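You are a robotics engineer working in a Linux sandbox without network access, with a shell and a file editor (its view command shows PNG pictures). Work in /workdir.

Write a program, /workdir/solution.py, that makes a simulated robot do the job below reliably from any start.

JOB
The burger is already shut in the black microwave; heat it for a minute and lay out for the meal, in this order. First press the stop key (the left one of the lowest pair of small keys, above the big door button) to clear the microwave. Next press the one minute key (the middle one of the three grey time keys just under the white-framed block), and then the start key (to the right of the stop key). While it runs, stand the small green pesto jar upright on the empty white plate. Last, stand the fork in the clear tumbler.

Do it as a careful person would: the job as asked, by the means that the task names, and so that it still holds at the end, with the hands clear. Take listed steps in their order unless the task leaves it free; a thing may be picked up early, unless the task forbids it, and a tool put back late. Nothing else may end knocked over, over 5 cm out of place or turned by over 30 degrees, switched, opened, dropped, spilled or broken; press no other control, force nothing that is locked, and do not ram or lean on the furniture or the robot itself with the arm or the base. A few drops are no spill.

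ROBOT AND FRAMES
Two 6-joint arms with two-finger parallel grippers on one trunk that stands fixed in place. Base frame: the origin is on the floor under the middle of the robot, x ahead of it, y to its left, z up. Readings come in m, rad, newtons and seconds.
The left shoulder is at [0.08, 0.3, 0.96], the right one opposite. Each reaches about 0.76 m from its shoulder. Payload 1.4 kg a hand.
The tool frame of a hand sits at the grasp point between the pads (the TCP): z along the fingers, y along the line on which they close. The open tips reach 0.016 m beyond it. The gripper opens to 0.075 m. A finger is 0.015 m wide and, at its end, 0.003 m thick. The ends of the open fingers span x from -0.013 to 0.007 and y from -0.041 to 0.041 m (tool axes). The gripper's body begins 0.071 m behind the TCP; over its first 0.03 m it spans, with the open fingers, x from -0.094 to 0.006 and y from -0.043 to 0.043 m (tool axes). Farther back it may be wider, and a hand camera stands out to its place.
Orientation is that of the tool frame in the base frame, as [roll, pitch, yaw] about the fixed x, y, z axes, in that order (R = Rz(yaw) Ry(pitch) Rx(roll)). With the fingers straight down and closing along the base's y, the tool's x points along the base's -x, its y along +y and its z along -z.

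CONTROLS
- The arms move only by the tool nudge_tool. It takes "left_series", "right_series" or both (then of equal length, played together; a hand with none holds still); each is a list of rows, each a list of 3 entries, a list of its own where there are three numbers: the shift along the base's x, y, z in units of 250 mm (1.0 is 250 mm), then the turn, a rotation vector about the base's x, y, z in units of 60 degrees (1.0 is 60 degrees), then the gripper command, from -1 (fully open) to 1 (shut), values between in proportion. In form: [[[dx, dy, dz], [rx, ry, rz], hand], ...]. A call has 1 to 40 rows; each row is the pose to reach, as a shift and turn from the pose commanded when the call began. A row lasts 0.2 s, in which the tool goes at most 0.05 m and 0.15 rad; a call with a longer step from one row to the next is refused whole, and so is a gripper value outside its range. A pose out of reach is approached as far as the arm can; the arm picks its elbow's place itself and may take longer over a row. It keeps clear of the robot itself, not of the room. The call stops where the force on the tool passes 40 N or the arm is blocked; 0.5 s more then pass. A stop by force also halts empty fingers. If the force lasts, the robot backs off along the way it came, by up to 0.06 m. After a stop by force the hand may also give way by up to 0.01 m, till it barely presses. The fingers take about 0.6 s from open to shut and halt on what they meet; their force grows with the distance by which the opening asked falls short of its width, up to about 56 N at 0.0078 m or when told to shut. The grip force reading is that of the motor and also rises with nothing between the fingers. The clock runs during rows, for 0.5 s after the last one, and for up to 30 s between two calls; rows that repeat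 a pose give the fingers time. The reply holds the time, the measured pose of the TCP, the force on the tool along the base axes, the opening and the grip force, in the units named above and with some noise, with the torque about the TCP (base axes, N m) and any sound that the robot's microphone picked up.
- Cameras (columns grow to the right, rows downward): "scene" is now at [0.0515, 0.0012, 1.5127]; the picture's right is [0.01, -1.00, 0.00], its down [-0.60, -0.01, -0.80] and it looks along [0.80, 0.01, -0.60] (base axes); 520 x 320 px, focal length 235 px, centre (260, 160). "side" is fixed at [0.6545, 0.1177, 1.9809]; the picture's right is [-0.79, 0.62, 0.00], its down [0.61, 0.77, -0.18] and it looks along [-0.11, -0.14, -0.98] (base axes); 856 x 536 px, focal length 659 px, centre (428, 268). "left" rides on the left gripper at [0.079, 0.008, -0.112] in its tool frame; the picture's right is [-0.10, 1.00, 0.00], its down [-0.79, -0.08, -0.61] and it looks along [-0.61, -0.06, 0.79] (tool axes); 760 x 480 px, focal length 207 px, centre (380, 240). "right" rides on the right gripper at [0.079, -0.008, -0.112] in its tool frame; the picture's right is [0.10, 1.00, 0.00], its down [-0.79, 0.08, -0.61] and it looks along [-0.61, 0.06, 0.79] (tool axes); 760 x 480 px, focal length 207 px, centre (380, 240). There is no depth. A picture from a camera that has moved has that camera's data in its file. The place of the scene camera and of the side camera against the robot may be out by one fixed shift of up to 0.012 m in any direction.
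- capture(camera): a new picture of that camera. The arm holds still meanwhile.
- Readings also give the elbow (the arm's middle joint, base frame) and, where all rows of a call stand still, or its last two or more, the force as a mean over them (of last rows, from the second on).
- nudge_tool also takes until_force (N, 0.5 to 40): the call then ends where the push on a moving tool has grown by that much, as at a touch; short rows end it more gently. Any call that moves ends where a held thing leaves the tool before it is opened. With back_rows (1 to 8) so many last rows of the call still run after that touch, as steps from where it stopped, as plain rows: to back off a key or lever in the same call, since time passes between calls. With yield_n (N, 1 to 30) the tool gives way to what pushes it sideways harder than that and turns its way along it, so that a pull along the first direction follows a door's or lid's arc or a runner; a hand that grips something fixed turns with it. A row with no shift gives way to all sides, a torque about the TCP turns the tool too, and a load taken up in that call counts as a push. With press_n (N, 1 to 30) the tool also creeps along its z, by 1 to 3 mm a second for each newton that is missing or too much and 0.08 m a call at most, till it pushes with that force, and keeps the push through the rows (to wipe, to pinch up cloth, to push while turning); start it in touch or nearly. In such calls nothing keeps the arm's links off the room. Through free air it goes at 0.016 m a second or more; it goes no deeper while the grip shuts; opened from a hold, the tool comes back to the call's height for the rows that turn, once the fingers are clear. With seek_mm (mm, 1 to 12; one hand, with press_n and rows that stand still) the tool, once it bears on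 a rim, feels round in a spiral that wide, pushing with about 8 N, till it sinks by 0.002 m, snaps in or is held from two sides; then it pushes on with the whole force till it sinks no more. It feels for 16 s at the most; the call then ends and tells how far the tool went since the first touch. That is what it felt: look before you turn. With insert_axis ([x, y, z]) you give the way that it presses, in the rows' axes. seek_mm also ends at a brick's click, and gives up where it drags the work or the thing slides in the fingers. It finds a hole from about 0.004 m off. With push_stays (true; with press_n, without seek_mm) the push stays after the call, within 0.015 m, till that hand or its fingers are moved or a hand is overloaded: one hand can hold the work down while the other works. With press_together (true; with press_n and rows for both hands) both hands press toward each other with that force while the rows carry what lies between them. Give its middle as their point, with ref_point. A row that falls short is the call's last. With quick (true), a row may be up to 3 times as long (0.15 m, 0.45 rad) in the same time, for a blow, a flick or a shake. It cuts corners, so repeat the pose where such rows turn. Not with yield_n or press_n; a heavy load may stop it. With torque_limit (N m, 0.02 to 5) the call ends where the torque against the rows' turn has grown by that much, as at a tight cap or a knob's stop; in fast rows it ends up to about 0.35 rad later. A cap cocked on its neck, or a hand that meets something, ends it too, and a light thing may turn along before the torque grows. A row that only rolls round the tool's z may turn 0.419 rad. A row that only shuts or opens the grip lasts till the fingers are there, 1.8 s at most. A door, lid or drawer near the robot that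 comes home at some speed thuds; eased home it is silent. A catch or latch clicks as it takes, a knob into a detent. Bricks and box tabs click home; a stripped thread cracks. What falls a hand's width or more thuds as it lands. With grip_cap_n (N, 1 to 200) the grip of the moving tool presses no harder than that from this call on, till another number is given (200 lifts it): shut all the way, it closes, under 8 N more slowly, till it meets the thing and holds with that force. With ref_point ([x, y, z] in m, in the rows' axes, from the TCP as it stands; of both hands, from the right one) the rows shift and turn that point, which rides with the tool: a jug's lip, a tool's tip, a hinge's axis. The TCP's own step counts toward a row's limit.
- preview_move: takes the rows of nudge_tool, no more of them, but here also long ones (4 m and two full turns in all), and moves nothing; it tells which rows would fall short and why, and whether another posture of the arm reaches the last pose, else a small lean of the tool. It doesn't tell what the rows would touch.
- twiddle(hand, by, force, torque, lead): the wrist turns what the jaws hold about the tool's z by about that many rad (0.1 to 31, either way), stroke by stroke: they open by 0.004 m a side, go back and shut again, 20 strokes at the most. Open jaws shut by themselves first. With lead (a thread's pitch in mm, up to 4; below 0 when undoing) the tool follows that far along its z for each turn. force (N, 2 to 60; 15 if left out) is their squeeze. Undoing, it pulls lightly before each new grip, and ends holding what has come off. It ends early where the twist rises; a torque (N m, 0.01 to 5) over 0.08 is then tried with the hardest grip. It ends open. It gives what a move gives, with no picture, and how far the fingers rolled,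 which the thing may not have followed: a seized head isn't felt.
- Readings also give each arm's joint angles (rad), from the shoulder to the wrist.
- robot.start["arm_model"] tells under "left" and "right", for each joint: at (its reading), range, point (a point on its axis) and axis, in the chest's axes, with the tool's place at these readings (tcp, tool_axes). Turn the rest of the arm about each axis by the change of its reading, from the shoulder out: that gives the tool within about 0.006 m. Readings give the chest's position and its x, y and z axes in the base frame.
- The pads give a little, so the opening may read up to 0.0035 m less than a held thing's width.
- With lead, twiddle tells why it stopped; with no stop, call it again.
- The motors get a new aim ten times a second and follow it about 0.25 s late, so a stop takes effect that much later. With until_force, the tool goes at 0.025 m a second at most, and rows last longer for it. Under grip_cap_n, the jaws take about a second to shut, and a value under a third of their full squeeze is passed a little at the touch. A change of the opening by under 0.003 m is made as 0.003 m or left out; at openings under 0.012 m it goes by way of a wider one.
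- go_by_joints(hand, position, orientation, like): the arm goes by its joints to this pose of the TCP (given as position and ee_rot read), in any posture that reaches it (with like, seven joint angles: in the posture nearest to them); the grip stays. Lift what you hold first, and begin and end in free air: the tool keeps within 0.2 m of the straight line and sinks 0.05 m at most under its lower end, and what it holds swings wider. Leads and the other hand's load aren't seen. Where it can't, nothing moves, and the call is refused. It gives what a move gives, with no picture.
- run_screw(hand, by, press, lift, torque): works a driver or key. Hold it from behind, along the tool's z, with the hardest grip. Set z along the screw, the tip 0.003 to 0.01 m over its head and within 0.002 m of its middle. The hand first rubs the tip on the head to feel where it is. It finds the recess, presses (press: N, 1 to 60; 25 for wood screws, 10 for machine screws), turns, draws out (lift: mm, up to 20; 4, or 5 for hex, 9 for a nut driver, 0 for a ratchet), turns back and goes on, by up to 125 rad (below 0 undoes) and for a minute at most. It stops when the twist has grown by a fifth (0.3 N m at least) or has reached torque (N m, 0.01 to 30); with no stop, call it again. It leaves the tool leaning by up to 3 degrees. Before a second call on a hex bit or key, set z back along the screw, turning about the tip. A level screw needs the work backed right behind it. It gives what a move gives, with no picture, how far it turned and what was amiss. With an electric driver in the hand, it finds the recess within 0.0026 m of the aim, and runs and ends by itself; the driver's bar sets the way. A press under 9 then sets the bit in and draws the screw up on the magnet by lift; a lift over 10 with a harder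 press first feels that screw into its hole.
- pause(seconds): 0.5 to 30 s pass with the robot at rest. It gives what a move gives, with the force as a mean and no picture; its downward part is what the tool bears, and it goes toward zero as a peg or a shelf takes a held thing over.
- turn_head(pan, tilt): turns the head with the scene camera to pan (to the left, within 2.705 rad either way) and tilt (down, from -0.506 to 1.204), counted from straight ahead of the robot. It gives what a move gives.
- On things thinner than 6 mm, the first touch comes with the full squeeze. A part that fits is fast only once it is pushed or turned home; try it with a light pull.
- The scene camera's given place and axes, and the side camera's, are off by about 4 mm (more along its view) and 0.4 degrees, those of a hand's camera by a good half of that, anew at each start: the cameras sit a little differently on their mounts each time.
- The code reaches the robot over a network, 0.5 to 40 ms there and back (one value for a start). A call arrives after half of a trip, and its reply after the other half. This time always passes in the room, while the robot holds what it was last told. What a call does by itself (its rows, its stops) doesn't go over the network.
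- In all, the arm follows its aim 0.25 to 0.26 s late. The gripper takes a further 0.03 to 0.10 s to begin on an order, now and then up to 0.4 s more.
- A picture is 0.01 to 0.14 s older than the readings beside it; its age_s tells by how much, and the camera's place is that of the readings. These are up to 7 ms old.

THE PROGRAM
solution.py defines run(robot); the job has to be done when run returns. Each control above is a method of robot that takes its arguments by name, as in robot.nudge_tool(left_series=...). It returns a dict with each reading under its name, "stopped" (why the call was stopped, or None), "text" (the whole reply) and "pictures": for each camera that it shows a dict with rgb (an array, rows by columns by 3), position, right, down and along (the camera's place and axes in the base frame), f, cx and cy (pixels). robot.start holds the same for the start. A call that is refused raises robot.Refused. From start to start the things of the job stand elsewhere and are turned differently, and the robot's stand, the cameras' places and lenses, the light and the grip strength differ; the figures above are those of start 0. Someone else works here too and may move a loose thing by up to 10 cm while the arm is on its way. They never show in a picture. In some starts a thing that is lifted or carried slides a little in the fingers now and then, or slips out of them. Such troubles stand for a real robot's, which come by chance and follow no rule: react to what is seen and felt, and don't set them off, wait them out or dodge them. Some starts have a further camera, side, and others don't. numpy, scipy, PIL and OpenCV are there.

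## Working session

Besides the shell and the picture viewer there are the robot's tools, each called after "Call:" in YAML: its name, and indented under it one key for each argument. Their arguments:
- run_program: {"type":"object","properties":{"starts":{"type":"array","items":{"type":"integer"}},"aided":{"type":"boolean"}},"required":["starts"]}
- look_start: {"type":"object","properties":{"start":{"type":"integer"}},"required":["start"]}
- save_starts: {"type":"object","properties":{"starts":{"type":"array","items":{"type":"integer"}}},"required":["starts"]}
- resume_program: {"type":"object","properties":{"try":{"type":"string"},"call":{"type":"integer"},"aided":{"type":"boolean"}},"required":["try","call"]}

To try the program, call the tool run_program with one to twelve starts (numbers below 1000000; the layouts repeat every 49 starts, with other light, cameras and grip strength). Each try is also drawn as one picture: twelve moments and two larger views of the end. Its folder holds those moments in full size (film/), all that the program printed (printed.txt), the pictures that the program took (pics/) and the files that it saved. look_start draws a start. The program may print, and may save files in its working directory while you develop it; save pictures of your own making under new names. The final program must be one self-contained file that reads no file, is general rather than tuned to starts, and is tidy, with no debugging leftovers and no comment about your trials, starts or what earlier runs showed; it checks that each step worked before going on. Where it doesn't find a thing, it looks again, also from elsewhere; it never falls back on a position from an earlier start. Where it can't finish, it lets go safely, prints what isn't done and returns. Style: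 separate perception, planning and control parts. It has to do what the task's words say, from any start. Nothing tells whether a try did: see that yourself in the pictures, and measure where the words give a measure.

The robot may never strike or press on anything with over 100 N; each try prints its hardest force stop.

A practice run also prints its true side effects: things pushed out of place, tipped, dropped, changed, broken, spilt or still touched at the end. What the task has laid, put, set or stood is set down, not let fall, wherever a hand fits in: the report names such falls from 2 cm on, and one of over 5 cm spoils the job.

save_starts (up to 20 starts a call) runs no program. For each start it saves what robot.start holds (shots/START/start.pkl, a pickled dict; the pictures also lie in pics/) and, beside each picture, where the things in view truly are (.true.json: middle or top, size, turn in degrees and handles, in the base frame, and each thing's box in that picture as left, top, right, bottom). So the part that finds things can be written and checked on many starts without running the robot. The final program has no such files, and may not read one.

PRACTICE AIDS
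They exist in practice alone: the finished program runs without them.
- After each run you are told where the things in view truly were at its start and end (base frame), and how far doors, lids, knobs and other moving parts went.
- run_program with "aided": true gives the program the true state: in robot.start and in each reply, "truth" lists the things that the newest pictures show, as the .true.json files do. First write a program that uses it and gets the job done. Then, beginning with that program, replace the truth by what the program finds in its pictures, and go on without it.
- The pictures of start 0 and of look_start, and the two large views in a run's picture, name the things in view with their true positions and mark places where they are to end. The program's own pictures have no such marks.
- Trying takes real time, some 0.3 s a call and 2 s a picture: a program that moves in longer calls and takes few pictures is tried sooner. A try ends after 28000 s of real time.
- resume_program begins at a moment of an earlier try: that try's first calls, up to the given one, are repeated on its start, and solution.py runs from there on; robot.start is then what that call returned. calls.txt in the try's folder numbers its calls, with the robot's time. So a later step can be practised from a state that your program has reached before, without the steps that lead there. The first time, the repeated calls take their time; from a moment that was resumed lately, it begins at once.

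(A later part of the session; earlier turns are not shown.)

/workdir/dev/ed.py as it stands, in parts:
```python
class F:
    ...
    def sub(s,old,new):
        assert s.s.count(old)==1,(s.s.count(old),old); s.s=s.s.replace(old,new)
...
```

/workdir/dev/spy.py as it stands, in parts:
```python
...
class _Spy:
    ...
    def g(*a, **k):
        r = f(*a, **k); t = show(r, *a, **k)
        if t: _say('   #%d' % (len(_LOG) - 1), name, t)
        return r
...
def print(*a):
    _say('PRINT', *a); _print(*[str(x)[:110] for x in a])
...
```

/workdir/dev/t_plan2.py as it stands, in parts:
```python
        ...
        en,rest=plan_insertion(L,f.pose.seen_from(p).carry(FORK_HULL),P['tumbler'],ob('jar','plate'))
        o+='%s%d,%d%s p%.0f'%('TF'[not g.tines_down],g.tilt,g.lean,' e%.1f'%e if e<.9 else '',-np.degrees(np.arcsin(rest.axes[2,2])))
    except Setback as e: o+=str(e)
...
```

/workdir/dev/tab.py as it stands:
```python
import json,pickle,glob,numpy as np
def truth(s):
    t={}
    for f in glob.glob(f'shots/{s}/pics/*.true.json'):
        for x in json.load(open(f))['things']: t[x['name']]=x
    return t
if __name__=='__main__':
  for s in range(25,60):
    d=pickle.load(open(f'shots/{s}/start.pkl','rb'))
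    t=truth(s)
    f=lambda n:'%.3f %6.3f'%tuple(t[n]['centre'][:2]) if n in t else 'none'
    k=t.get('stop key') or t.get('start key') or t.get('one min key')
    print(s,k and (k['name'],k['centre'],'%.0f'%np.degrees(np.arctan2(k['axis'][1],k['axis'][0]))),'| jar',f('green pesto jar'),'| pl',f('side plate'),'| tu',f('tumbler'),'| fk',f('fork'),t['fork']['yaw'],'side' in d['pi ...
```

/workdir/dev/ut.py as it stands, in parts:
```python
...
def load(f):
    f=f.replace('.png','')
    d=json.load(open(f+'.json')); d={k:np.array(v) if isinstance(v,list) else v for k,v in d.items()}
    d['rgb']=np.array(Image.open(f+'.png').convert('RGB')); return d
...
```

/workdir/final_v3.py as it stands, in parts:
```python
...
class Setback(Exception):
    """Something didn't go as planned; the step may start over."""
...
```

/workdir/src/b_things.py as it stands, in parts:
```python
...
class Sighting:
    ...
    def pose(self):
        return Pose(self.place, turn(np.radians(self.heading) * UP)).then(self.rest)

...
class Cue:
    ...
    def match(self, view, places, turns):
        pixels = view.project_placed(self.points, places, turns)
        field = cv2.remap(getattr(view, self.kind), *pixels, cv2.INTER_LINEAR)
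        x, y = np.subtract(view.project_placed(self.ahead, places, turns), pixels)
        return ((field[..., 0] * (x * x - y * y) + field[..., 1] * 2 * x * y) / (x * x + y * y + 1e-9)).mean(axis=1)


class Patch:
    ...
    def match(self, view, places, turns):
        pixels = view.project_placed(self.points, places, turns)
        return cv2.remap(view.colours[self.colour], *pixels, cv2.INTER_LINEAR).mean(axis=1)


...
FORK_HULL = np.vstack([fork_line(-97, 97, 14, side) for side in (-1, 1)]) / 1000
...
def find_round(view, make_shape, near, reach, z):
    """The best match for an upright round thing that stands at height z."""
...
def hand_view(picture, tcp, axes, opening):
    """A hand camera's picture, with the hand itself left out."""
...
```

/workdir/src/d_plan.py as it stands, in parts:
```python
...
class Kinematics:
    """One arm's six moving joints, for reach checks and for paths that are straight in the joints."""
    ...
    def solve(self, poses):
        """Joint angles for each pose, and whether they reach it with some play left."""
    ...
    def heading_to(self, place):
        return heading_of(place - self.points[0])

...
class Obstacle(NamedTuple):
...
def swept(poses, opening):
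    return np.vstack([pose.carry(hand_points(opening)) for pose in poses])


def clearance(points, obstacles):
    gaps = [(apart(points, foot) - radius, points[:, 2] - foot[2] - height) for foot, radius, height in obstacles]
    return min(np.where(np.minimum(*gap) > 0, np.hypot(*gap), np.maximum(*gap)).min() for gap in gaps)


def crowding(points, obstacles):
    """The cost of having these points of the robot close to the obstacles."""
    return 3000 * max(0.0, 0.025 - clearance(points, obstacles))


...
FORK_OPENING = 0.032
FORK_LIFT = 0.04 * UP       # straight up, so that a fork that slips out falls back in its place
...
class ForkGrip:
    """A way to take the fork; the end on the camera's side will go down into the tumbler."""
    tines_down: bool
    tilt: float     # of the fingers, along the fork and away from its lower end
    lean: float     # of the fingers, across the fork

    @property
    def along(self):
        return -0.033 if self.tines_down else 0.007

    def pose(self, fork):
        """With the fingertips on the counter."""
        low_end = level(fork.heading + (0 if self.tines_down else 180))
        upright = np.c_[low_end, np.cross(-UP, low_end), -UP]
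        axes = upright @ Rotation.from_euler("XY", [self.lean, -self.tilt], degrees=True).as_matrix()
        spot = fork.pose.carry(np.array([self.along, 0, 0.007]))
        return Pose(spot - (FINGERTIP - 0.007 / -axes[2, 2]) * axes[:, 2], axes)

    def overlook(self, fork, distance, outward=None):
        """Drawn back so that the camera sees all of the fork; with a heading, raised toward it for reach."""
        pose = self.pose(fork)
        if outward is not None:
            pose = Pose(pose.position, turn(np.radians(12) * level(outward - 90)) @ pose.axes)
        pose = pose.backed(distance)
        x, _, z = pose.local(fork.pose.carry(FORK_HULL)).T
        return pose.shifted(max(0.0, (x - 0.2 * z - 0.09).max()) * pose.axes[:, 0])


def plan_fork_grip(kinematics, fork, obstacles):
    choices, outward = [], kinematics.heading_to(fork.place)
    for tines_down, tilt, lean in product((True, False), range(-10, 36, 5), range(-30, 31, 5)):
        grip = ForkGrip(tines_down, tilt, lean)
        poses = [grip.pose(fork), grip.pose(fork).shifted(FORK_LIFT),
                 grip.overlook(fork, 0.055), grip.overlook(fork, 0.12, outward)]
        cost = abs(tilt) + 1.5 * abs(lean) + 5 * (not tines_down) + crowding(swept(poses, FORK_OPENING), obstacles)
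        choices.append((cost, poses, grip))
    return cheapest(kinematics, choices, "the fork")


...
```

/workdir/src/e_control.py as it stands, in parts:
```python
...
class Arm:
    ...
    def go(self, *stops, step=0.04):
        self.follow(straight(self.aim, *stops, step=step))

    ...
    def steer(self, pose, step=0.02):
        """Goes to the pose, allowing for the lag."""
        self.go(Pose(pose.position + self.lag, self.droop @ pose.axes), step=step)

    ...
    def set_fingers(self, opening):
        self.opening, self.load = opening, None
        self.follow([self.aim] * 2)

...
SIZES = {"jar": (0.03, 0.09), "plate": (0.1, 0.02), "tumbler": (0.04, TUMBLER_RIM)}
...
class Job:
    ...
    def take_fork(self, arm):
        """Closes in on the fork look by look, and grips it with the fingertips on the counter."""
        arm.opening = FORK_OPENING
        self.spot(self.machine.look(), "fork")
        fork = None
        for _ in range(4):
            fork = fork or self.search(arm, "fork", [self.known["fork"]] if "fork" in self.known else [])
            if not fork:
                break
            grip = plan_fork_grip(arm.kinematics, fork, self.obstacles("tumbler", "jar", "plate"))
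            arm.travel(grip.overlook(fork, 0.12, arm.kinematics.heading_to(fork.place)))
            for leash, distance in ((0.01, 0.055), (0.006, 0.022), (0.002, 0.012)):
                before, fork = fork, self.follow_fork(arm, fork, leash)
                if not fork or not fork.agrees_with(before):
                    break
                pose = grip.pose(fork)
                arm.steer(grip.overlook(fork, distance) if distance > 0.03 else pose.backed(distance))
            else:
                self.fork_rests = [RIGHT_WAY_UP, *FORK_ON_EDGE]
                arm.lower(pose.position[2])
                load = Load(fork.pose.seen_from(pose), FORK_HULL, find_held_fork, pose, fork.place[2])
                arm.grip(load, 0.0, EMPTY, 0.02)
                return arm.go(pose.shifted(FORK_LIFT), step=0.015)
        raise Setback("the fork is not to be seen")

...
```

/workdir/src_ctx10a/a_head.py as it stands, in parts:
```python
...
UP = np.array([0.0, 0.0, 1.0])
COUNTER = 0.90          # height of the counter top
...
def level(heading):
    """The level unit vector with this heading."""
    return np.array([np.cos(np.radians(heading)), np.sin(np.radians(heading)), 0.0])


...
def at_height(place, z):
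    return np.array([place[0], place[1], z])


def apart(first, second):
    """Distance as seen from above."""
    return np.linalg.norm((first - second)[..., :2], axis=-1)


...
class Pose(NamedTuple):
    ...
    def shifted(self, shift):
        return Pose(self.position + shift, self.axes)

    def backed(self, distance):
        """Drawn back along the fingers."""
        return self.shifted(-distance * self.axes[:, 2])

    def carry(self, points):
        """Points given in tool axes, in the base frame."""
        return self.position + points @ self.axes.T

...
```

```bash
cd /workdir; cut -c1-250 runs/042_start201042/log.txt | sed -n '1,75p'
```

```text
71.0 get_ready/park L n1 d(-0.9 -0.6 2.5) p(160.0 579.4 1148.6) F(1 0 -1) w75 lag-1 R n1 d(-0.6 1.2 -0.0) p(299.6 -330.1 1199.5) F(0 -0 1) w75 lag-0
   #2 camera_offset (-0.5 -0.7 -1.9) 0.68
   #3 camera_offset (-0.6 -2.9 -1.1) 0.89
73.1 survey/look
   #4 find_round scene e plate 0.98 (462 26 900) err(2 -15)
   #5 find_round scene sto jar 0.58 (471 26 900) err(11 -16)
   #6 find_round scene tumbler 0.45 (591 192 900) err(1 -18)
   #7 find_round scene tumbler 0.45 (591 192 900) err(1 -18)
   #8 find_fork scene fork 0.61 (552 296 900) h173 err(1 -17) 4
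78.0 search/travel L n10 d(272.5 -283.1 -16.4) p(431.2 294.1 1137.3) F(-5 2 -4) w32 lag4
   #9 find_fork left fork 0.77 (559 307 897) h167 err(8 -6) -2
   #9 plan_fork_grip ForkGrip(tines_down=True, tilt=30, lean=0)
81.5 take_fork/travel L n5 d(75.6 16.6 -133.2) p(507.2 311.1 1007.9) F(-5 0 -2) w32 lag7
   #10 track_fork left fork 0.77 (554 311 892) h167 err(3 -2) -2
   #10 find_fork left fork 0.59 (554 312 892) h167 err(3 -1) -2
   #10 track_fork left fork 0.77 (554 312 892) h167 err(3 -1) -2
85.2 take_fork/steer L n4 d(32.9 3.0 -63.7) p(537.9 314.6 941.0) F(-9 -1 -2) w32 lag4
   TRUE fork (629 296 911) yaw 170.0 tilt 0 [0.9, 0.922]
   TRUE fork (635 294 911) yaw 170.0 tilt 0 [0.9, 0.922]
   #11 track_fork left fork 0.46 (586 304 913) h167 err(-49 10) -3
   #11 find_fork left fork 0.38 (612 350 905) h27 err(-23 56) -143
   #11 track_fork left fork 0.50 (613 347 904) h25 err(-22 53) -145
89.6 search/travel L n7 d(-102.3 -11.3 196.8) p(437.8 304.8 1131.9) F(6 -0 4) w32 lag-2
   #12 find_fork left fork 0.68 (662 276 898) h168 err(27 -18) -2
92.0 search/travel L n2 d(64.6 -23.0 -24.4) p(501.5 281.7 1116.8) F(2 1 3) w32 lag8
   #13 find_fork left fork 0.71 (648 292 897) h168 err(13 -2) -2
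PRINT Setback: the fork is out of reach.
95.2 release/set_fingers L n2 d(0.0 0.0 0.0) p(501.5 281.5 1116.4) F(0 1 1) w32 lag7
98.0 withdraw/park L n11 d(-343.4 297.9 40.8) p(157.9 578.6 1153.5) F(3 0 0) w32 lag4
   #14 find_round scene tumbler 0.29 (591 191 900) err(1 -19)
   #15 find_fork scene fork 0.43 (644 277 900) h170 err(9 -17) 0
102.4 search/travel L n11 d(325.2 -296.5 -40.8) p(481.0 283.8 1111.1) F(-7 1 -7) w32 lag2
   #16 find_fork left fork 0.72 (635 292 897) h170 err(0 -2) -0
   #16 plan_fork_grip ForkGrip(tines_down=True, tilt=35, lean=-25)
106.7 take_fork/travel L n6 d(86.6 -27.5 -128.5) p(576.1 258.0 1002.2) F(-6 2 -0) w32 lag21
   #17 track_fork left fork 0.79 (636 294 895) h170 err(1 -0) -0
   #17 find_fork left fork 0.53 (708 296 892) h174 err(73 2) 4
   #17 track_fork left fork 0.65 (706 295 893) h174 err(71 1) 4
110.8 take_fork/steer L n4 d(42.0 21.2 -63.1) p(628.4 267.5 967.9) F(-9 0 6) w32 lag50
   TRUE tumbler (613 226 946) yaw -90.0 tilt 0 [0.9, 0.992]
   #18 track_fork left fork 0.76 (641 302 893) h169 err(6 8) -1
   #18 find_fork left fork 0.46 (824 288 907) h163 err(189 -6) -7
   #18 track_fork left fork 0.73 (830 296 902) h160 err(195 2) -10
114.6 take_fork/steer L n3 d(27.5 21.7 -47.0) p(668.7 279.4 966.0) F(-11 -1 14) w31 lag95
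   TRUE tumbler (652 239 946) yaw -89.0 tilt 0 [0.9, 0.993]
   #19 track_fork left fork 0.69 (642 302 891) h168 err(7 8) -2
   #19 find_fork left fork 0.31 (762 292 900) h-8 err(127 -2) -178
   #19 track_fork left fork 0.59 (751 275 897) h173 err(116 -19) 3
118.6 take_fork/steer L n3 d(-6.2 11.4 -54.5) p(697.3 281.1 971.8) F(2 -0 2) w32 lag156 stops so far: 1 stopped in row 3 (left hand): the arm was blocked (hand on something outside); the commanded pose is now the measured one
   TRUE tumbler (680 243 949) yaw -91.0 tilt 5 [0.898, 0.999]
PRINT Setback: a move was cut short: stopped in row 3 (left hand): the arm was blocked (hand on something outside); the commanded pose is now the measured one.
119.6 release/set_fingers L n2 d(0.0 0.0 0.0) p(697.2 281.1 972.3) F(-0 0 2) w32 lag1 stops so far: 1
120.7 withdraw/steer L n3 d(-46.1 -11.1 36.7) p(650.1 275.5 995.2) F(7 -1 1) w32 lag-13 stops so far: 1
   TRUE tumbler (667 250 946) yaw -83.0 tilt 0 [0.9, 0.992]
124.5 withdraw/park L n16 d(-491.2 310.0 141.5) p(154.9 585.4 1142.6) F(1 -3 -3) w32 lag-7 stops so far: 1
   #20 find_round scene tumbler 0.34 (669 230 900) err(2 -20)
   #21 find_fork scene fork 0.46 (637 279 900) h172 err(2 -15) 2
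128.4 search/travel L n11 d(337.3 -296.1 -27.7) p(490.1 285.9 1114.7) F(-8 1 -8) w32 lag-8 stops so far: 1
   #22 find_fork left fork 0.65 (613 293 901) h171 err(-22 -1) 1
   #22 plan_fork_grip ForkGrip(tines_down=True, tilt=35, lean=0)
131.7 take_fork/travel L n5 d(56.6 16.2 -126.6) p(548.6 302.3 991.8) F(1 -0 3) w32 lag-4 stops so far: 1
   #23 track_fork left fork 0.72 (630 297 899) h170 err(-5 3) 0
   #23 find_fork left fork 0.42 (481 154 898) h318 err(-154 -140) 148
   #23 track_fork left fork 0.57 (493 134 901) h500 err(-142 -160) -30
135.5 take_fork/steer L n4 d(67.8 -3.4 -41.7) p(614.9 301.9 948.0) F(-14 0 -4) w32 lag-6 stops so far: 1
   #24 track_fork left fork 0.81 (633 295 897) h168 err(-2 1) -2
   #24 find_fork left fork 0.57 (633 295 897) h528 err(-2 1) -2
   #24 track_fork left fork 0.81 (634 295 896) h528 err(-1 1) -2
139.3 take_fork/steer L n3 d(34.0 -9.9 -20.1) p(647.5 295.8 929.5) F(-5 1 0) w32 lag-4 stops so far: 1
   TRUE tumbler (687 238 946) yaw -90.0 tilt 0 [0.9, 0.992]
   #25 track_fork left fork 0.75 (633 296 891) h167 err(-2 2) -3
   #25 find_fork left fork 0.71 (645 292 884) h168 err(10 -2) -2
   #25 track_fork left fork 0.79 (645 292 884) h168 err(10 -2) -2
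142.4 take_fork/steer L n1 d(6.9 -5.2 -15.5) p(657.5 292.3 919.7) F(4 1 3) w32 lag1 stops so far: 1
   TRUE tumbler (695 231 946) yaw -89.0 tilt 0 [0.9, 0.992]
```

```bash
cd /workdir; python - <<'EOF'
import glob,re,numpy as np,pickle
n=0; ev=[]
for f in sorted(glob.glob('runs/*/log.txt')):
    L=open(f).read().split('\n')
    if not any('get_ready' in l for l in L[:2]) or float(L[0].split()[0])>10: continue
    if not any(' err(' in l for l in L): continue
    try: P=pickle.load(open(f.replace('txt','pkl'),'rb'))
    except Exception: continue
    pos={k:np.array(v['centre'])*1000 for k,v in P[0]['truth'].items()}
    n+=1; tag=''
    for l in L:
        if re.match(r'\d',l): tag=l.split()[1]
        m=re.match(r'\s+TRUE (.*) \((.*?)\) yaw (\S+)',l)
        if m:
            p=np.array(list(map(float,m[2].split()))); d=p-pos.get(m[1],p); 
            if np.hypot(*d[:2])>25 and abs(d[2])<2 and not any(t in tag for t in ('set_fingers','withdraw')): ev.append((f[5:-8],m[1][-5:],tag,pos[m[1]][:2].astype(int).tolist(),d[:2].astype(int).tolist()))
            pos[m[1]]=p
print(n,len(ev))
for e in ev: print(*e)
EOF
```

```text
107 22
007_start0 mbler steer/go [546, 201] [17, -52]
009_start0 o jar steer/go [567, -171] [-30, 165]
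011_start18 o jar place_jar/steer [590, -288] [-136, 215]
011_start33 fork take_fork/steer [361, 217] [23, -54]
011_start33 fork search/travel [384, 163] [16, -35]
014_start159 o jar take_jar/steer [589, -247] [-22, -141]
015_start201 fork take_fork/steer [463, 359] [-19, -75]
016_start315 fork take_fork/steer [477, 339] [47, 4]
016_start315 fork search/travel [528, 343] [44, 4]
017_start222 fork take_fork/steer [369, 275] [13, -30]
017_start222 fork take_fork/steer [384, 240] [18, -34]
017_start315 fork take_fork/steer [477, 339] [-45, 62]
017_start346 fork take_fork/steer [445, 298] [-11, -58]
017_start346 fork search/travel [434, 240] [-6, -31]
017_start368 fork take_fork/steer [386, 216] [51, -13]
017_start373 fork take_fork/steer [324, 77] [0, -30]
017_start373 fork take_fork/steer [324, 47] [1, -43]
022_start45685 plate _st2/steer [414, -83] [6, 32]
026_start200901 fork take_fork/steer [579, 196] [44, -33]
038_start183 fork take_fork/steer [426, 257] [29, -54]
038_start200987 fork take_fork/steer [433, 295] [53, 52]
039_start426 fork take_fork/steer [480, 329] [47, 4]
```

```bash
cd /workdir; cat > dev/t_moved.py <<'EOF'
import sys,pickle,time,glob,os; sys.path[:0]=['/workdir','/workdir/dev']
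exec(''.join(open(f).read() for f in sorted(glob.glob(os.environ.get('SRC','/workdir/src')+'/*.py'))))
from tab import truth
def cases():
    R=np.random.default_rng(1)
    for s in range(49):
        T=truth(s); P={k:at_height(T[n]['centre'],.9) for k,n in dict(plate='side plate',tumbler='tumbler',fork='fork').items()}; P['jar']=P['plate']
        edge=T['stop key']['centre'][0]-0.434
        for a in np.arange(0,360,45)+R.uniform(0,45):
            f=Sighting(P['fork']+R.uniform(.06,.1)*level(a),T['fork']['yaw']); H=f.pose.carry(FORK_HULL)
            if apart(H,P['tumbler']).min()<.045 or apart(H,P['plate']).min()<.105 or f.place[0]<edge+.02: continue
            yield s,f,P
def one(c):
    s,f,P=c; L=Kinematics(pickle.load(open(f'/workdir/shots/{s}/start.pkl','rb')),'left'); ob=[Obstacle(P[k],*SIZES[k]) for k in ('tumbler','jar','plate')]
    t=time.time()
    try: g=plan_fork_grip(L,f,ob)
    except Setback: return s,f,None,-1,time.time()-t
    return s,f,g,clearance(swept([g.pose(f),g.overlook(f,.055)],FORK_OPENING),ob),time.time()-t
if __name__=='__main__':
    from multiprocessing import Pool
    R=Pool(os.cpu_count()).map(one,list(cases())); c=np.array([r[3] for r in R])
    print(len(R),'out of reach',(c==-1).sum(),'<0',((c>-1)&(c<0)).sum(),'<10',((c>=0)&(c<.01)).sum(),'<20',((c>=.01)&(c<.02)).sum(),'t %.2f'%np.mean([r[4] for r in R]))
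    print(' | '.join('%d (%.0f %.0f) h%.0f %s'%(r[0],*1000*r[1].place[:2],r[1].heading,'-' if r[2] is None else '%s%d,%d c%.0f'%('TF'[not r[2].tines_down],r[2].tilt,r[2].lean,1000*r[3])) for r in R if r[3]<.01))
    if hasattr(R[0][2],'firm'): print('indirect',sum(r[2] is not None and not r[2].firm for r in R))
EOF
nproc; time python dev/t_moved.py; SRC=/workdir/src_ctx10a python dev/t_moved.py | head -1
```

```text
2Traceback (most recent call last):
  File "/workdir/dev/t_moved.py", line 21, in <module>
    R=Pool(os.cpu_count()).map(one,list(cases())); c=np.array([r[3] for r in R])
                                   ~~~~^^^^^^^^^
  File "/workdir/dev/t_moved.py", line 8, in cases
    edge=T['stop key']['centre'][0]-0.434
         ~^^^^^^^^^^^^
KeyError: 'stop key'

real	0m1.131s
user	0m0.821s
sys	0m0.127s
Traceback (most recent call last):
  File "/workdir/dev/t_moved.py", line 21, in <module>
    R=Pool(os.cpu_count()).map(one,list(cases())); c=np.array([r[3] for r in R])
                                   ~~~~^^^^^^^^^
  File "/workdir/dev/t_moved.py", line 8, in cases
    edge=T['stop key']['centre'][0]-0.434
         ~^^^^^^^^^^^^
KeyError: 'stop key'
```

```bash
cd /workdir; cat dev/tab.py | head -12; python - <<'EOF'
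import sys; sys.path[:0]=['dev']
from tab import truth
print(list(truth(0)))
for s in range(49):
    T=truth(s); k=[v for n,v in T.items() if 'stop' in n][0]['centre']
    print(s,'k%.0f,%.0f'%(1000*k[0],1000*k[1]),'f%.0f,%.0f/%.0f'%(*[1000*x for x in T['fork']['centre'][:2]],T['fork']['yaw']),'t%.0f,%.0f'%(*[1000*x for x in T['tumbler']['centre'][:2]],),end=' | ')
EOF
```

```text
import json,pickle,glob,numpy as np
def truth(s):
    t={}
    for f in glob.glob(f'shots/{s}/pics/*.true.json'):
        for x in json.load(open(f))['things']: t[x['name']]=x
    return t
if __name__=='__main__':
  for s in range(25,60):
    d=pickle.load(open(f'shots/{s}/start.pkl','rb'))
    t=truth(s)
    f=lambda n:'%.3f %6.3f'%tuple(t[n]['centre'][:2]) if n in t else 'none'
    k=t.get('stop key') or t.get('start key') or t.get('one min key')
['stop key', 'one min key', 'start key', 'green pesto jar', 'side plate', 'fork', 'tumbler', 'lid', 'top drawer', 'right cupboard door', 'second drawer', 'pasta bag']
0 k804,-289 f523,346/0 t546,201 | 1 k804,-289 f579,196/-165 t497,311 | 2 k804,-289 f442,192/-19 t590,210 | 3 k804,-339 f445,298/-132 t609,206 | 4 k754,-289 f347,259/102 t534,310 | 5 k804,-289 f465,367/-30 t590,240 | 6 k804,-389 f415,197/116 t538,214 | 7 k804,-389 f413,224/109 t519,111 | 8 k804,-289 f484,286/82 t608,206 | 9 k804,-289 f478,294/-74 t600,264 | 10 k804,-289 f397,286/-114 t592,337 | 11 k804,-289 f451,300/33 t610,258 | 12 k804,-289 f501,301/81 t603,234 | 13 k754,-339 f357,273/-114 t535,250 | 14 k804,-339 f442,207/-117 t586,267 | 15 k804,-289 f543,292/-172 t590,210 | 16 k754,-339 f399,193/-80 t534,206 | 17 k754,-389 f406,140/-71 t517,221 | 18 k804,-389 f465,192/112 t590,110 | 19 k804,-289 f465,323/86 t555,203 | 20 k754,-289 f345,216/-105 t444,298 | 21 k754,-289 f477,339/-12 t540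,210 | 22 k804,-389 f433,118/137 t590,110 | 23 k804,-289 f466,225/175 t587,326 | 24 k804,-339 f409,225/104 t590,160 | Traceback (most recent call last):
  File "<stdin>", line 5, in <module>
IndexError: list index out of range
```

```bash
cd /workdir; sed -i "s/edge=T\['stop key'\]\['centre'\]\[0\]-0.434/edge=T['stop key']['centre'][0]-0.434 if 'stop key' in T else .32/" dev/t_moved.py; time python dev/t_moved.py; SRC=/workdir/src_ctx10a python dev/t_moved.py | head -1
```

```text
238 out of reach 1 <0 3 <10 6 <20 11 t 0.42
1 (669 198) h-165 - | 1 (635 255) h-165 T35,20 c2 | 1 (513 259) h-165 T25,-25 c2 | 6 (478 206) h116 T0,-15 c-2 | 12 (547 255) h81 T0,-15 c1 | 19 (493 228) h86 F0,15 c9 | 40 (448 282) h156 T15,20 c8 | 41 (491 125) h-173 T20,0 c9 | 44 (639 300) h169 T35,-25 c-17 | 47 (554 255) h-15 F25,10 c-14
238 out of reach 0 <0 2 <10 6 <20 12 t 0.38
real	0m53.502s
user	1m39.353s
sys	0m0.899s
```

```bash
cd /workdir; cat > /tmp/t.py <<'EOF'
exec(open('dev/t_moved.py').read().split("def cases")[0])
L=Kinematics(pickle.load(open('shots/44/start.pkl','rb')),'left')
for pl,h,t in (((.639,.3),169,(.59,.21)),((.648,.292),168,(.59,.21)),((.669,.198),-165,(.497,.311)),((.554,.255),-15,None)):
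  f=Sighting(np.array([*pl,.9]),h); t=t or truth(47)['tumbler']['centre'][:2]; print(pl,h,t); ob=[Obstacle(np.array([*t,.9]),.04,.092)]
  for tilt,lean in ((35,0),(35,10),(30,10),(25,25)):
    g=ForkGrip(abs(h)>90,tilt,lean); P=[g.pose(f),g.pose(f).shifted(FORK_LIFT),g.pose(f).backed(.04),g.overlook(f,.055),g.overlook(f,.12,L.heading_to(f.place))]
    a,r=L.solve(P); print('  ',tilt,lean,a[:,2].round(2),r*1,a[:,3].round(2),'c%.0f'%(1000*clearance(swept(P,.032),ob)))
EOF
python /tmp/t.py
```

```text
(0.639, 0.3) 169 (0.59, 0.21)
   35 0 [0.24 0.1  0.57 0.83 1.44] [0 0 1 1 1] [1.07 1.2  0.98 0.88 0.48] c15
   35 10 [0.37 0.1  0.24 0.7  1.35] [0 0 0 1 1] [1.01 1.22 1.17 0.96 0.56] c27
   30 10 [0.1  0.1  0.1  0.34 1.08] [0 0 0 0 1] [1.24 1.29 1.32 1.22 0.79] c29
   25 25 [0.1  0.1  0.1  0.1  0.39] [0 0 0 0 0] [1.33 1.38 1.4  1.46 1.26] c51
(0.648, 0.292) 168 (0.59, 0.21)
   35 0 [0.39 0.1  0.24 0.71 1.39] [0 0 0 1 1] [0.98 1.2  1.14 0.93 0.5 ] c10
   35 10 [0.11 0.1  0.4  0.52 1.29] [0 0 0 1 1] [1.15 1.21 1.07 1.05 0.58] c25
   30 10 [0.1 0.1 0.1 0.1 1. ] [0 0 0 0 1] [1.23 1.28 1.3  1.34 0.82] c27
   25 25 [0.1  0.1  0.1  0.1  0.11] [0 0 0 0 0] [1.32 1.37 1.39 1.44 1.4 ] c49
(0.669, 0.198) -165 (0.497, 0.311)
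   35 0 [0.1  0.1  0.1  0.1  1.09] [0 0 0 0 1] [1.13 1.19 1.21 1.24 0.66] c77
   35 10 [0.1  0.1  0.1  0.26 1.31] [0 0 0 0 1] [1.08 1.14 1.16 1.11 0.48] c50
   30 10 [0.1  0.1  0.1  0.1  1.07] [0 0 0 0 1] [1.15 1.2  1.23 1.26 0.69] c61
   25 25 [0.1  0.1  0.1  0.34 1.14] [0 0 0 0 1] [1.12 1.17 1.2  1.1  0.61] c28
(0.554, 0.255) -15 [0.531, 0.209]
   35 0 [1.5  1.37 1.53 1.54 1.95] [1 1 1 1 1] [0.52 0.66 0.6  0.63 0.4 ] c-18
   35 10 [1.45 1.33 1.48 1.48 1.88] [1 1 1 1 1] [0.56 0.71 0.65 0.68 0.45] c-14
   30 10 [1.3  1.15 1.3  1.29 1.7 ] [1 1 1 1 1] [0.73 0.88 0.82 0.86 0.63] c-14
   25 25 [1.   0.81 0.95 0.94 1.34] [1 1 1 1 1] [0.99 1.17 1.12 1.16 0.94] c-6
```

```bash
cd /workdir; cat > dev/t_tum.py <<'EOF'
exec(open('/workdir/dev/t_moved.py').read().split("def cases")[0])
def one(f):
    L=pickle.load(open(f,'rb')); out=[]; scene=None
    for i,e in enumerate(L):
        for n,pl,h,sc in e.get('seen',[]):
            if n=='tumbler' and e['cam']=='scene' and sc>.29: scene=pl
        F=[s for s in e.get('seen',[]) if s[0]=='fork']
        if e['cam']=='left' and 'search' in e['tag'] and F and scene is not None and 'fork' in e['truth'] and not out:
            r=e['last']; pose=Pose(np.array(r['left_position']),Rotation.from_euler('xyz',r['left_ee_rot']).as_matrix())
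            v=hand_view(e['pic'],*pose,r['left_gripper_width']); t=find_round(v,tumbler_shape,scene,.03,COUNTER)
            T=np.array(e['truth']['tumbler']['centre']); fe=F[0][1]-e['truth']['fork']['centre']
            out.append((f.split('/')[-2],t.score,1000*apart(scene,T),1000*apart(t.place,T),1000*apart(T,np.array(e['truth']['fork']['centre']))))
    return out
from multiprocessing import Pool
R=sum(Pool(2).map(one,[f for r in ('015','016','017','038','039','042') for f in glob.glob('/workdir/runs/%s_*/log.pkl'%r)]),[])
A=np.array([r[1:] for r in R]); ok=A[:,0]>.4
print(len(A),ok.sum(),'scene',np.percentile(A[:,1],[50,90,100]).round(),'hand',np.percentile(A[ok,2],[50,90,100]).round())
print(' '.join('%.2f:%.0f/%.0f@%.0f'%tuple(a) for a in A[np.argsort(A[:,0])]))
EOF
python dev/t_tum.py
```

```text
51 31 scene [ 8. 15. 26.] hand [11. 20. 24.]
0.00:3/395@157 0.23:7/38@202 0.25:9/25@179 0.25:13/43@156 0.25:3/24@157 0.27:8/34@228 0.28:9/38@228 0.29:11/29@192 0.30:8/7@202 0.32:7/18@228 0.34:8/16@155 0.35:7/13@195 0.37:5/6@149 0.37:7/16@168 0.37:17/46@195 0.38:4/8@149 0.39:14/16@188 0.39:15/13@174 0.39:7/21@136 0.40:6/20@168 0.40:11/12@149 0.41:8/24@168 0.41:8/16@168 0.41:8/9@164 0.41:12/10@155 0.42:8/11@155 0.42:14/5@188 0.42:19/11@124 0.44:11/10@119 0.45:9/14@179 0.45:7/6@162 0.46:9/22@155 0.47:11/12@126 0.47:4/8@150 0.51:7/4@157 0.51:14/7@198 0.51:11/7@119 0.52:26/2@211 0.54:18/11@110 0.55:4/7@178 0.56:14/5@158 0.57:13/14@173 0.61:5/21@144 0.62:5/20@144 0.63:14/4@95 0.63:15/13@137 0.65:4/7@95 0.66:6/4@141 0.68:9/15@129 0.69:9/14@129 0.69:7/16@301
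```

```bash
cd /workdir; cat > /tmp/e.py <<'EOF'
from ed import F
with F('src/d_plan.py') as f:
    f.sub('''    lean: float     # of the fingers, across the fork

    @property
    def along(self):
        return -0.033 if self.tines_down else 0.007

''','''    lean: float     # of the fingers, across the fork
    draw: float     # if not 0, it is taken this much nearer to that end, and only to draw it to a better place

    @property
    def along(self):
        return self.draw - 0.033 if self.tines_down else 0.007 - self.draw

''')
    f.sub('''    def overlook(self, fork, distance, outward=None):''','''    def drawn(self, fork):
        return self.pose(fork).shifted(self.draw * level(fork.heading + (0 if self.tines_down else 180)) + 0.004 * UP)

    def overlook(self, fork, distance, outward=None):''')
    f.sub('''    for tines_down, tilt, lean in product((True, False), range(-10, 36, 5), range(-30, 31, 5)):
        grip = ForkGrip(tines_down, tilt, lean)
        poses = [grip.pose(fork), grip.pose(fork).shifted(FORK_LIFT),
                 grip.overlook(fork, 0.055), grip.overlook(fork, 0.12, outward)]
        cost = abs(tilt) + 1.5 * abs(lean) + 5 * (not tines_down) + crowding(swept(poses, FORK_OPENING), obstacles)
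        choices.append((cost, poses, grip))
''','''    for tines_down, tilt, lean, draw in product((True, False), range(-10, 36, 5), range(-30, 31, 5), (0, 0.045)):
        grip = ForkGrip(tines_down, tilt, lean, draw)
        poses = [grip.pose(fork), grip.drawn(fork).backed(0.04),
                 grip.overlook(fork, 0.055), grip.overlook(fork, 0.12, outward)]
        cost = abs(tilt) + 1.5 * abs(lean) + 5 * (not tines_down) + 1000 * draw
        choices.append((cost + crowding(swept(poses, FORK_OPENING), obstacles), poses, grip))
''')
with F('src/e_control.py') as f:
    f.sub('''                return arm.go(pose.shifted(FORK_LIFT), step=0.015)
''','''                if not grip.draw:
                    return arm.go(pose.shifted(FORK_LIFT), step=0.015)
                arm.go(grip.drawn(fork), step=0.015)
                arm.set_fingers(FORK_OPENING)
                arm.go(arm.aim.backed(0.05))
                fork = None
''')
    f.sub('''        """Closes in on the fork look by look, and grips it with the fingertips on the counter."""
''','''        """Closes in on the fork look by look, and grips it with the fingertips on the counter.

        Where its proper place for the grip is out of reach or too near the tumbler, it is drawn out first.
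        """
''')
    f.sub('''        self.go(Pose(pose.position + self.lag, self.droop @ pose.axes), step=step)''','''        self.go(Pose(pose.position + np.clip(self.lag, -0.03, 0.03), self.droop @ pose.axes), step=step)''')
    f.sub('''        """Goes to the pose, allowing for the lag."""''','''        """Goes to the pose, allowing for as much lag as a free arm can have."""''')
with F('dev/t_moved.py') as f:
    f.sub("""    if hasattr(R[0][2],'firm'): print('indirect',sum(r[2] is not None and not r[2].firm for r in R))""","""    print('drawn:',' | '.join('%d (%.0f %.0f) h%.0f %s%d,%d c%.0f'%(r[0],*1000*r[1].place[:2],r[1].heading,'TF'[not r[2].tines_down],r[2].tilt,r[2].lean,1000*r[3]) for r in R if r[2] is not None and r[2].draw))""")
with F('dev/t_plan2.py') as f:
    f.sub("""o+='%s%d,%d%s p%.0f'%('TF'[not g.tines_down],""","""o+='%s%d,%d%s p%.0f'%('TF'[not g.tines_down]+'DRAW'*bool(g.draw),""")
EOF
PYTHONPATH=dev python /tmp/e.py; time python dev/t_moved.py;  python dev/t_plan2.py; cat runs/03[89]*/log.txt runs/029*/log.txt| grep -E "steer" | grep -oE "lag-?[0-9]+" | sed 's/lag//' | sort -n | awk '{a[NR]=$1} END{print a[1],a[2],a[3],a[int(NR*.01)],a[int(NR*.99)],a[NR-1],a[NR]}'
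```

```text
238 out of reach 0 <0 2 <10 4 <20 10 t 0.73
1 (513 259) h-165 T25,-25 c2 | 6 (478 206) h116 T0,-15 c-2 | 12 (547 255) h81 T0,-15 c1 | 19 (493 228) h86 F0,15 c9 | 41 (491 125) h-173 T20,0 c9 | 47 (554 255) h-15 F20,15 c-11
drawn: 0 (488 260) h0 F25,0 c27 | 1 (669 198) h-165 T35,10 c59 | 40 (448 282) h156 T35,0 c27 | 44 (639 300) h169 T35,10 c29 | 46 (514 288) h-175 T30,0 c28
0:F15 p12 | 1:T30 e0.8 p-0 | 2:F15 p12 | 3:T5 p8 | 4:T0 p12 | 5:F5 p20 | 6:T0 p12 | 7:F0 p24 | 8:T0 p12 | 9:T0 p12 | 10:T0 p12 | 11:F5 p20 | 12:T0,-5 p12 | 13:T0 p12 | 14:F0 p24 | 15:T20,15 p-0 | 16:T0 p12 | 17:F0 p24 | 18:T20 p-0 | 19:F0 p24 | 20:F0 p24 | 21:F5 e0.9 p20 | 22:T15 p-0 | 23:T10 p4 | 24:T0 p12 | 25:T0 p12 | 26:T0 p12 | 27:T0,5 p12 | 28:T5 p8 | 29:T20 p-0 | 30:T0 p12 | 31:T0 p12 | 32:T-5 p16 | 33:T0 p12 | 34:F10 p12 | 35:T0,-10 p12 | 36:T15 p-0 | 37:F0 p24 | 38:T15 p-0 | 39:F5 p20 | 40:T20 p-0 | 41:T20,-5 p-0 | 42:T0 p12 | 43:F5 p20 | 44:T25,5 p-0 | 45:T0 p12 | 46:T5 p8 | 47:F15,5 p12 | 48:T0 p12
-38 -37 -37 -36 8 15 21
real	1m29.545s
user	2m52.412s
sys	0m0.627s
```

```bash
cd /workdir; grep -E "steer.*lag-(2[5-9]|[3-9][0-9])" runs/03[89]*/log.txt runs/029*/log.txt | cut -c6-190 | awk 'NR%4==0' | head -12;  grep -E "steer.*lag-(2[5-9]|[3-9][0-9])" runs/03[89]*/log.txt runs/029*/log.txt | wc -l
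```

```text
038_start131415/log.txt:62.1 set_jar_down/steer R n1 d(4.1 -13.8 -4.8) p(517.5 34.2 949.2) F(8 6 -2) w59 lag-29 in(-5 4 -12) tilt2/p43
038_start183/log.txt:31.8 carry_jar/steer R n2 d(-12.9 -33.0 0.3) p(554.3 -358.0 968.3) F(6 1 -2) w58 lag-25 in(0 -0 -16) tilt2/p44
038_start183/log.txt:87.0 carry_jar/steer R n2 d(0.0 0.0 29.8) p(529.8 -387.0 955.1) F(4 2 -6) w59 lag-38 in(-2 2 -13) tilt8/p49
038_start200956/log.txt:51.1 carry_jar/steer R n2 d(-4.2 39.6 5.2) p(552.9 -229.2 967.3) F(5 0 -3) w59 lag-27 in(-9 -1 -10) tilt4/p45
038_start200971/log.txt:49.2 carry_jar/steer R n2 d(0.0 0.0 23.7) p(476.6 -273.0 975.6) F(0 0 -8) w58 lag-25 in(6 1 -8) tilt4/p46
038_start222/log.txt:51.4 carry_jar/steer R n1 d(0.0 0.0 11.0) p(576.2 -241.7 992.6) F(0 -1 -5) w58 lag-36 in(14 -2 1) tilt6/p38
038_start222/log.txt:58.7 carry_jar/steer R n1 d(0.5 9.8 -7.4) p(611.3 -103.8 987.7) F(-4 -3 -4) w58 lag-26 in(15 -4 2) tilt1/p34
038_start370/log.txt:51.2 carry_jar/steer R n2 d(0.0 0.0 29.9) p(498.9 -238.3 961.8) F(-0 -0 -6) w58 lag-26 in(-3 1 -19) tilt6/p47
039_start183/log.txt:26.8 carry_jar/steer R n2 d(-6.8 -42.9 6.2) p(586.6 -303.9 963.4) F(8 0 -3) w59 lag-27 in(-1 -1 -12) tilt4/p46
039_start183/log.txt:31.8 carry_jar/steer R n1 d(-1.4 -16.0 1.0) p(571.1 -388.4 964.7) F(1 2 -4) w59 lag-29 in(-2 0 -13) tilt1/p42
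039_start183/log.txt:83.0 carry_jar/steer R n2 d(-7.9 42.1 5.0) p(538.1 -271.5 967.9) F(3 -0 -3) w59 lag-25 in(-1 -1 -12) tilt3/p45
039_start200915/log.txt:58.9 carry_jar/steer L n2 d(28.7 29.3 7.5) p(531.6 -46.6 975.2) F(5 -3 -3) w56 lag-35 in(9 2 -12) tilt5/p45
114
```

```bash
cd /workdir; grep -E "steer .*lag(1[4-9]|[2-9][0-9])" runs/0[1234]*/log.txt | grep -v "runs/01[0-3]" | cut -c6-170 | sed 's/.log.txt//' | head -30
```

```text
014_start180:69.4 withdraw/steer R n3 d(-51.0 31.7 -1.2) p(696.4 -410.2 1037.1) F(-0 -0 0) w0 lag71 the right wrist leant on something, up to 23 N stops so f
014_start195:87.4 take_fork/steer L n5 d(21.3 15.3 -81.1) p(391.2 243.3 971.6) F(1 -1 2) w32 lag22
014_start195:90.4 take_fork/steer L n3 d(9.9 -22.6 -33.6) p(402.7 223.4 939.6) F(-2 1 1) w32 lag23
014_start195:93.0 take_fork/steer L n1 d(-2.9 -1.0 -11.6) p(400.2 222.3 927.6) F(0 2 1) w32 lag23
015_start180:32.1 withdraw/steer R n3 d(-50.9 31.7 -1.6) p(669.0 -399.6 1023.5) F(6 -2 7) w0 lag58 the right wrist leant on something, up to 10 N
016_start315:121.5 take_fork/steer L n4 d(37.6 -3.7 -61.1) p(558.2 348.0 965.1) F(-3 1 -1) w32 lag15
016_start315:124.9 take_fork/steer L n2 d(3.9 -3.9 -30.7) p(564.3 342.2 936.3) F(-1 0 2) w32 lag17
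016_start315:127.8 take_fork/steer L n1 d(6.6 3.1 -10.9) p(569.0 344.5 922.1) F(-1 -0 1) w32 lag14
019_start523:20.8 settle/steer R n1 d(-1.1 -0.4 -4.0) p(568.0 -359.7 943.2) F(-5 0 4) w75 lag15
022_start437:56.9 _st2/steer R n2 d(4.0 -1.3 -39.4) p(593.4 23.5 983.6) F(-10 -5 0) w0 lag30 in(59 -10 -19) tilt0/p38
022_start453:22.2 _st2/steer R n1 d(-2.9 -0.5 -6.1) p(607.9 -243.2 934.6) F(-2 0 3) w75 lag15
024_start527:101.0 take_jar/steer R n5 d(11.9 -5.7 -93.2) p(550.8 -115.1 992.9) F(0 1 2) w75 lag25
024_start527:102.5 take_jar/steer R n3 d(33.4 9.5 -31.0) p(581.7 -107.3 957.1) F(-2 0 2) w75 lag20
024_start527:104.0 take_jar/steer R n3 d(37.7 15.1 -30.7) p(619.4 -93.0 926.3) F(-9 -3 -1) w75 lag20
039_start200915:50.2 settle/steer L n1 d(-1.7 1.3 -6.6) p(459.4 -139.9 941.0) F(-9 9 1) w75 lag15
039_start200915:50.9 settle/steer L n1 d(-1.8 1.3 -5.1) p(461.8 -143.3 942.2) F(3 -3 5) w75 lag21
042_start201042:110.8 take_fork/steer L n4 d(42.0 21.2 -63.1) p(628.4 267.5 967.9) F(-9 0 6) w32 lag50
042_start201042:114.6 take_fork/steer L n3 d(27.5 21.7 -47.0) p(668.7 279.4 966.0) F(-11 -1 14) w31 lag95
042_start201042:118.6 take_fork/steer L n3 d(-6.2 11.4 -54.5) p(697.3 281.1 971.8) F(2 -0 2) w32 lag156 stops so far: 1 stopped in row 3 (left hand): the arm
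```

```bash
cd /workdir; cat > /tmp/e.py <<'EOF'
from ed import F
with F('src/e_control.py') as f:
    f.sub('''        self.go(Pose(pose.position + np.clip(self.lag, -0.03, 0.03), self.droop @ pose.axes), step=step)''','''        self.go(Pose(pose.position + self.lag, self.droop @ pose.axes), step=step)
        if self.lag[2] < -0.03:
            raise Setback("the hand is held up by something")''')
    f.sub('''        """Goes to the pose, allowing for as much lag as a free arm can have."""''','''        """Goes to the pose, allowing for the lag."""''')
EOF
PYTHONPATH=dev python /tmp/e.py; python build.py dev/p_resume0.py
```

```text
(no output)
```

Call:
resume_program:
  try: "041_start201042"
  call: 83
  aided: true

```text
start 201042: the program ran to its end; ended at 168 s after 69 calls; force stops 0; side effects: none; picture: runs/043_start201042/film.png
truly, at the start (base frame, m): stop key middle [0.804, -0.289, 0.976], slid to -0.0 (shut 0.0, open 0.001); one min key middle [0.798, -0.309, 1.046], slid to -0.0 (shut 0.0, open 0.001); start key middle [0.793, -0.327, 0.977], slid to -0.0 (shut 0.0, open 0.001); green pesto jar middle [0.51, -0.185, 0.943], turned -27.0 degrees; side plate middle [0.46, 0.041, 0.91], turned 170.0 degrees; fork middle [0.551, 0.313, 0.911], turned 169.0 degrees; tumbler middle [0.59, 0.21, 0.946], turned -90.0 degrees; lid middle [0.51, -0.185, 0.983], turned -28.0 degrees; top drawer middle [0.592, 0.467, 0.779], slid to 0.0 (shut 0.0, open 0.475); right cupboard door middle [0.394, -0.135, 0.51], turned to 0.0 degrees (shut 0.0, open 108.0); second drawer middle [0.592, 0.467, 0.635], slid to 0.0 (shut 0.0, open 0.475); pasta bag middle [0.714, -0.409, 0.962], turned -180.0 degrees
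truly, at the end (base frame, m): stop key middle [0.804, -0.289, 0.976], slid to -0.0 (shut 0.0, open 0.001); one min key middle [0.798, -0.309, 1.046], slid to -0.0 (shut 0.0, open 0.001); start key middle [0.793, -0.327, 0.977], slid to -0.0 (shut 0.0, open 0.001); green pesto jar middle [0.46, 0.042, 0.949], turned -3.0 degrees; side plate middle [0.46, 0.041, 0.91], turned 170.0 degrees; fork middle [0.617, 0.202, 0.99], turned 169.0 degrees; tumbler middle [0.586, 0.209, 0.946], turned -89.0 degrees
truly, parts that move: stop key slides from 0 (shut) to 1 (open) mm: -0 at the start, -0 to -0 on the way, -0 at the end; one min key slides from 0 (shut) to 1 (open) mm: -0 at the start, -0 to -0 on the way, -0 at the end; start key slides from 0 (shut) to 1 (open) mm: -0 at the start, -0 to -0 on the way, -0 at the end; top drawer slides from 0 (shut) to 475 (open) mm: 0 at the start, 0 to 0 on the way, 0 at the end; right cupboard door turns from 0 (shut) to 108 (open) degrees: 0 at the start, 0 to 0 on the way, 0 at the end; second drawer slides from 0 (shut) to 475 (open) mm: 0 at the start, 0 to 0 on the way, 0 at the end; brown sauce bottle flip lid turns from 0 (shut) to 150 (open) degrees: -0 at the start, -0 to -0 on the way, -0 at the end; microwave door turns from 0 (shut) to 100 (open) degrees: 0.1 at the start, 0.1 to 0.1 on the way, 0.1 at the end
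Done.
```

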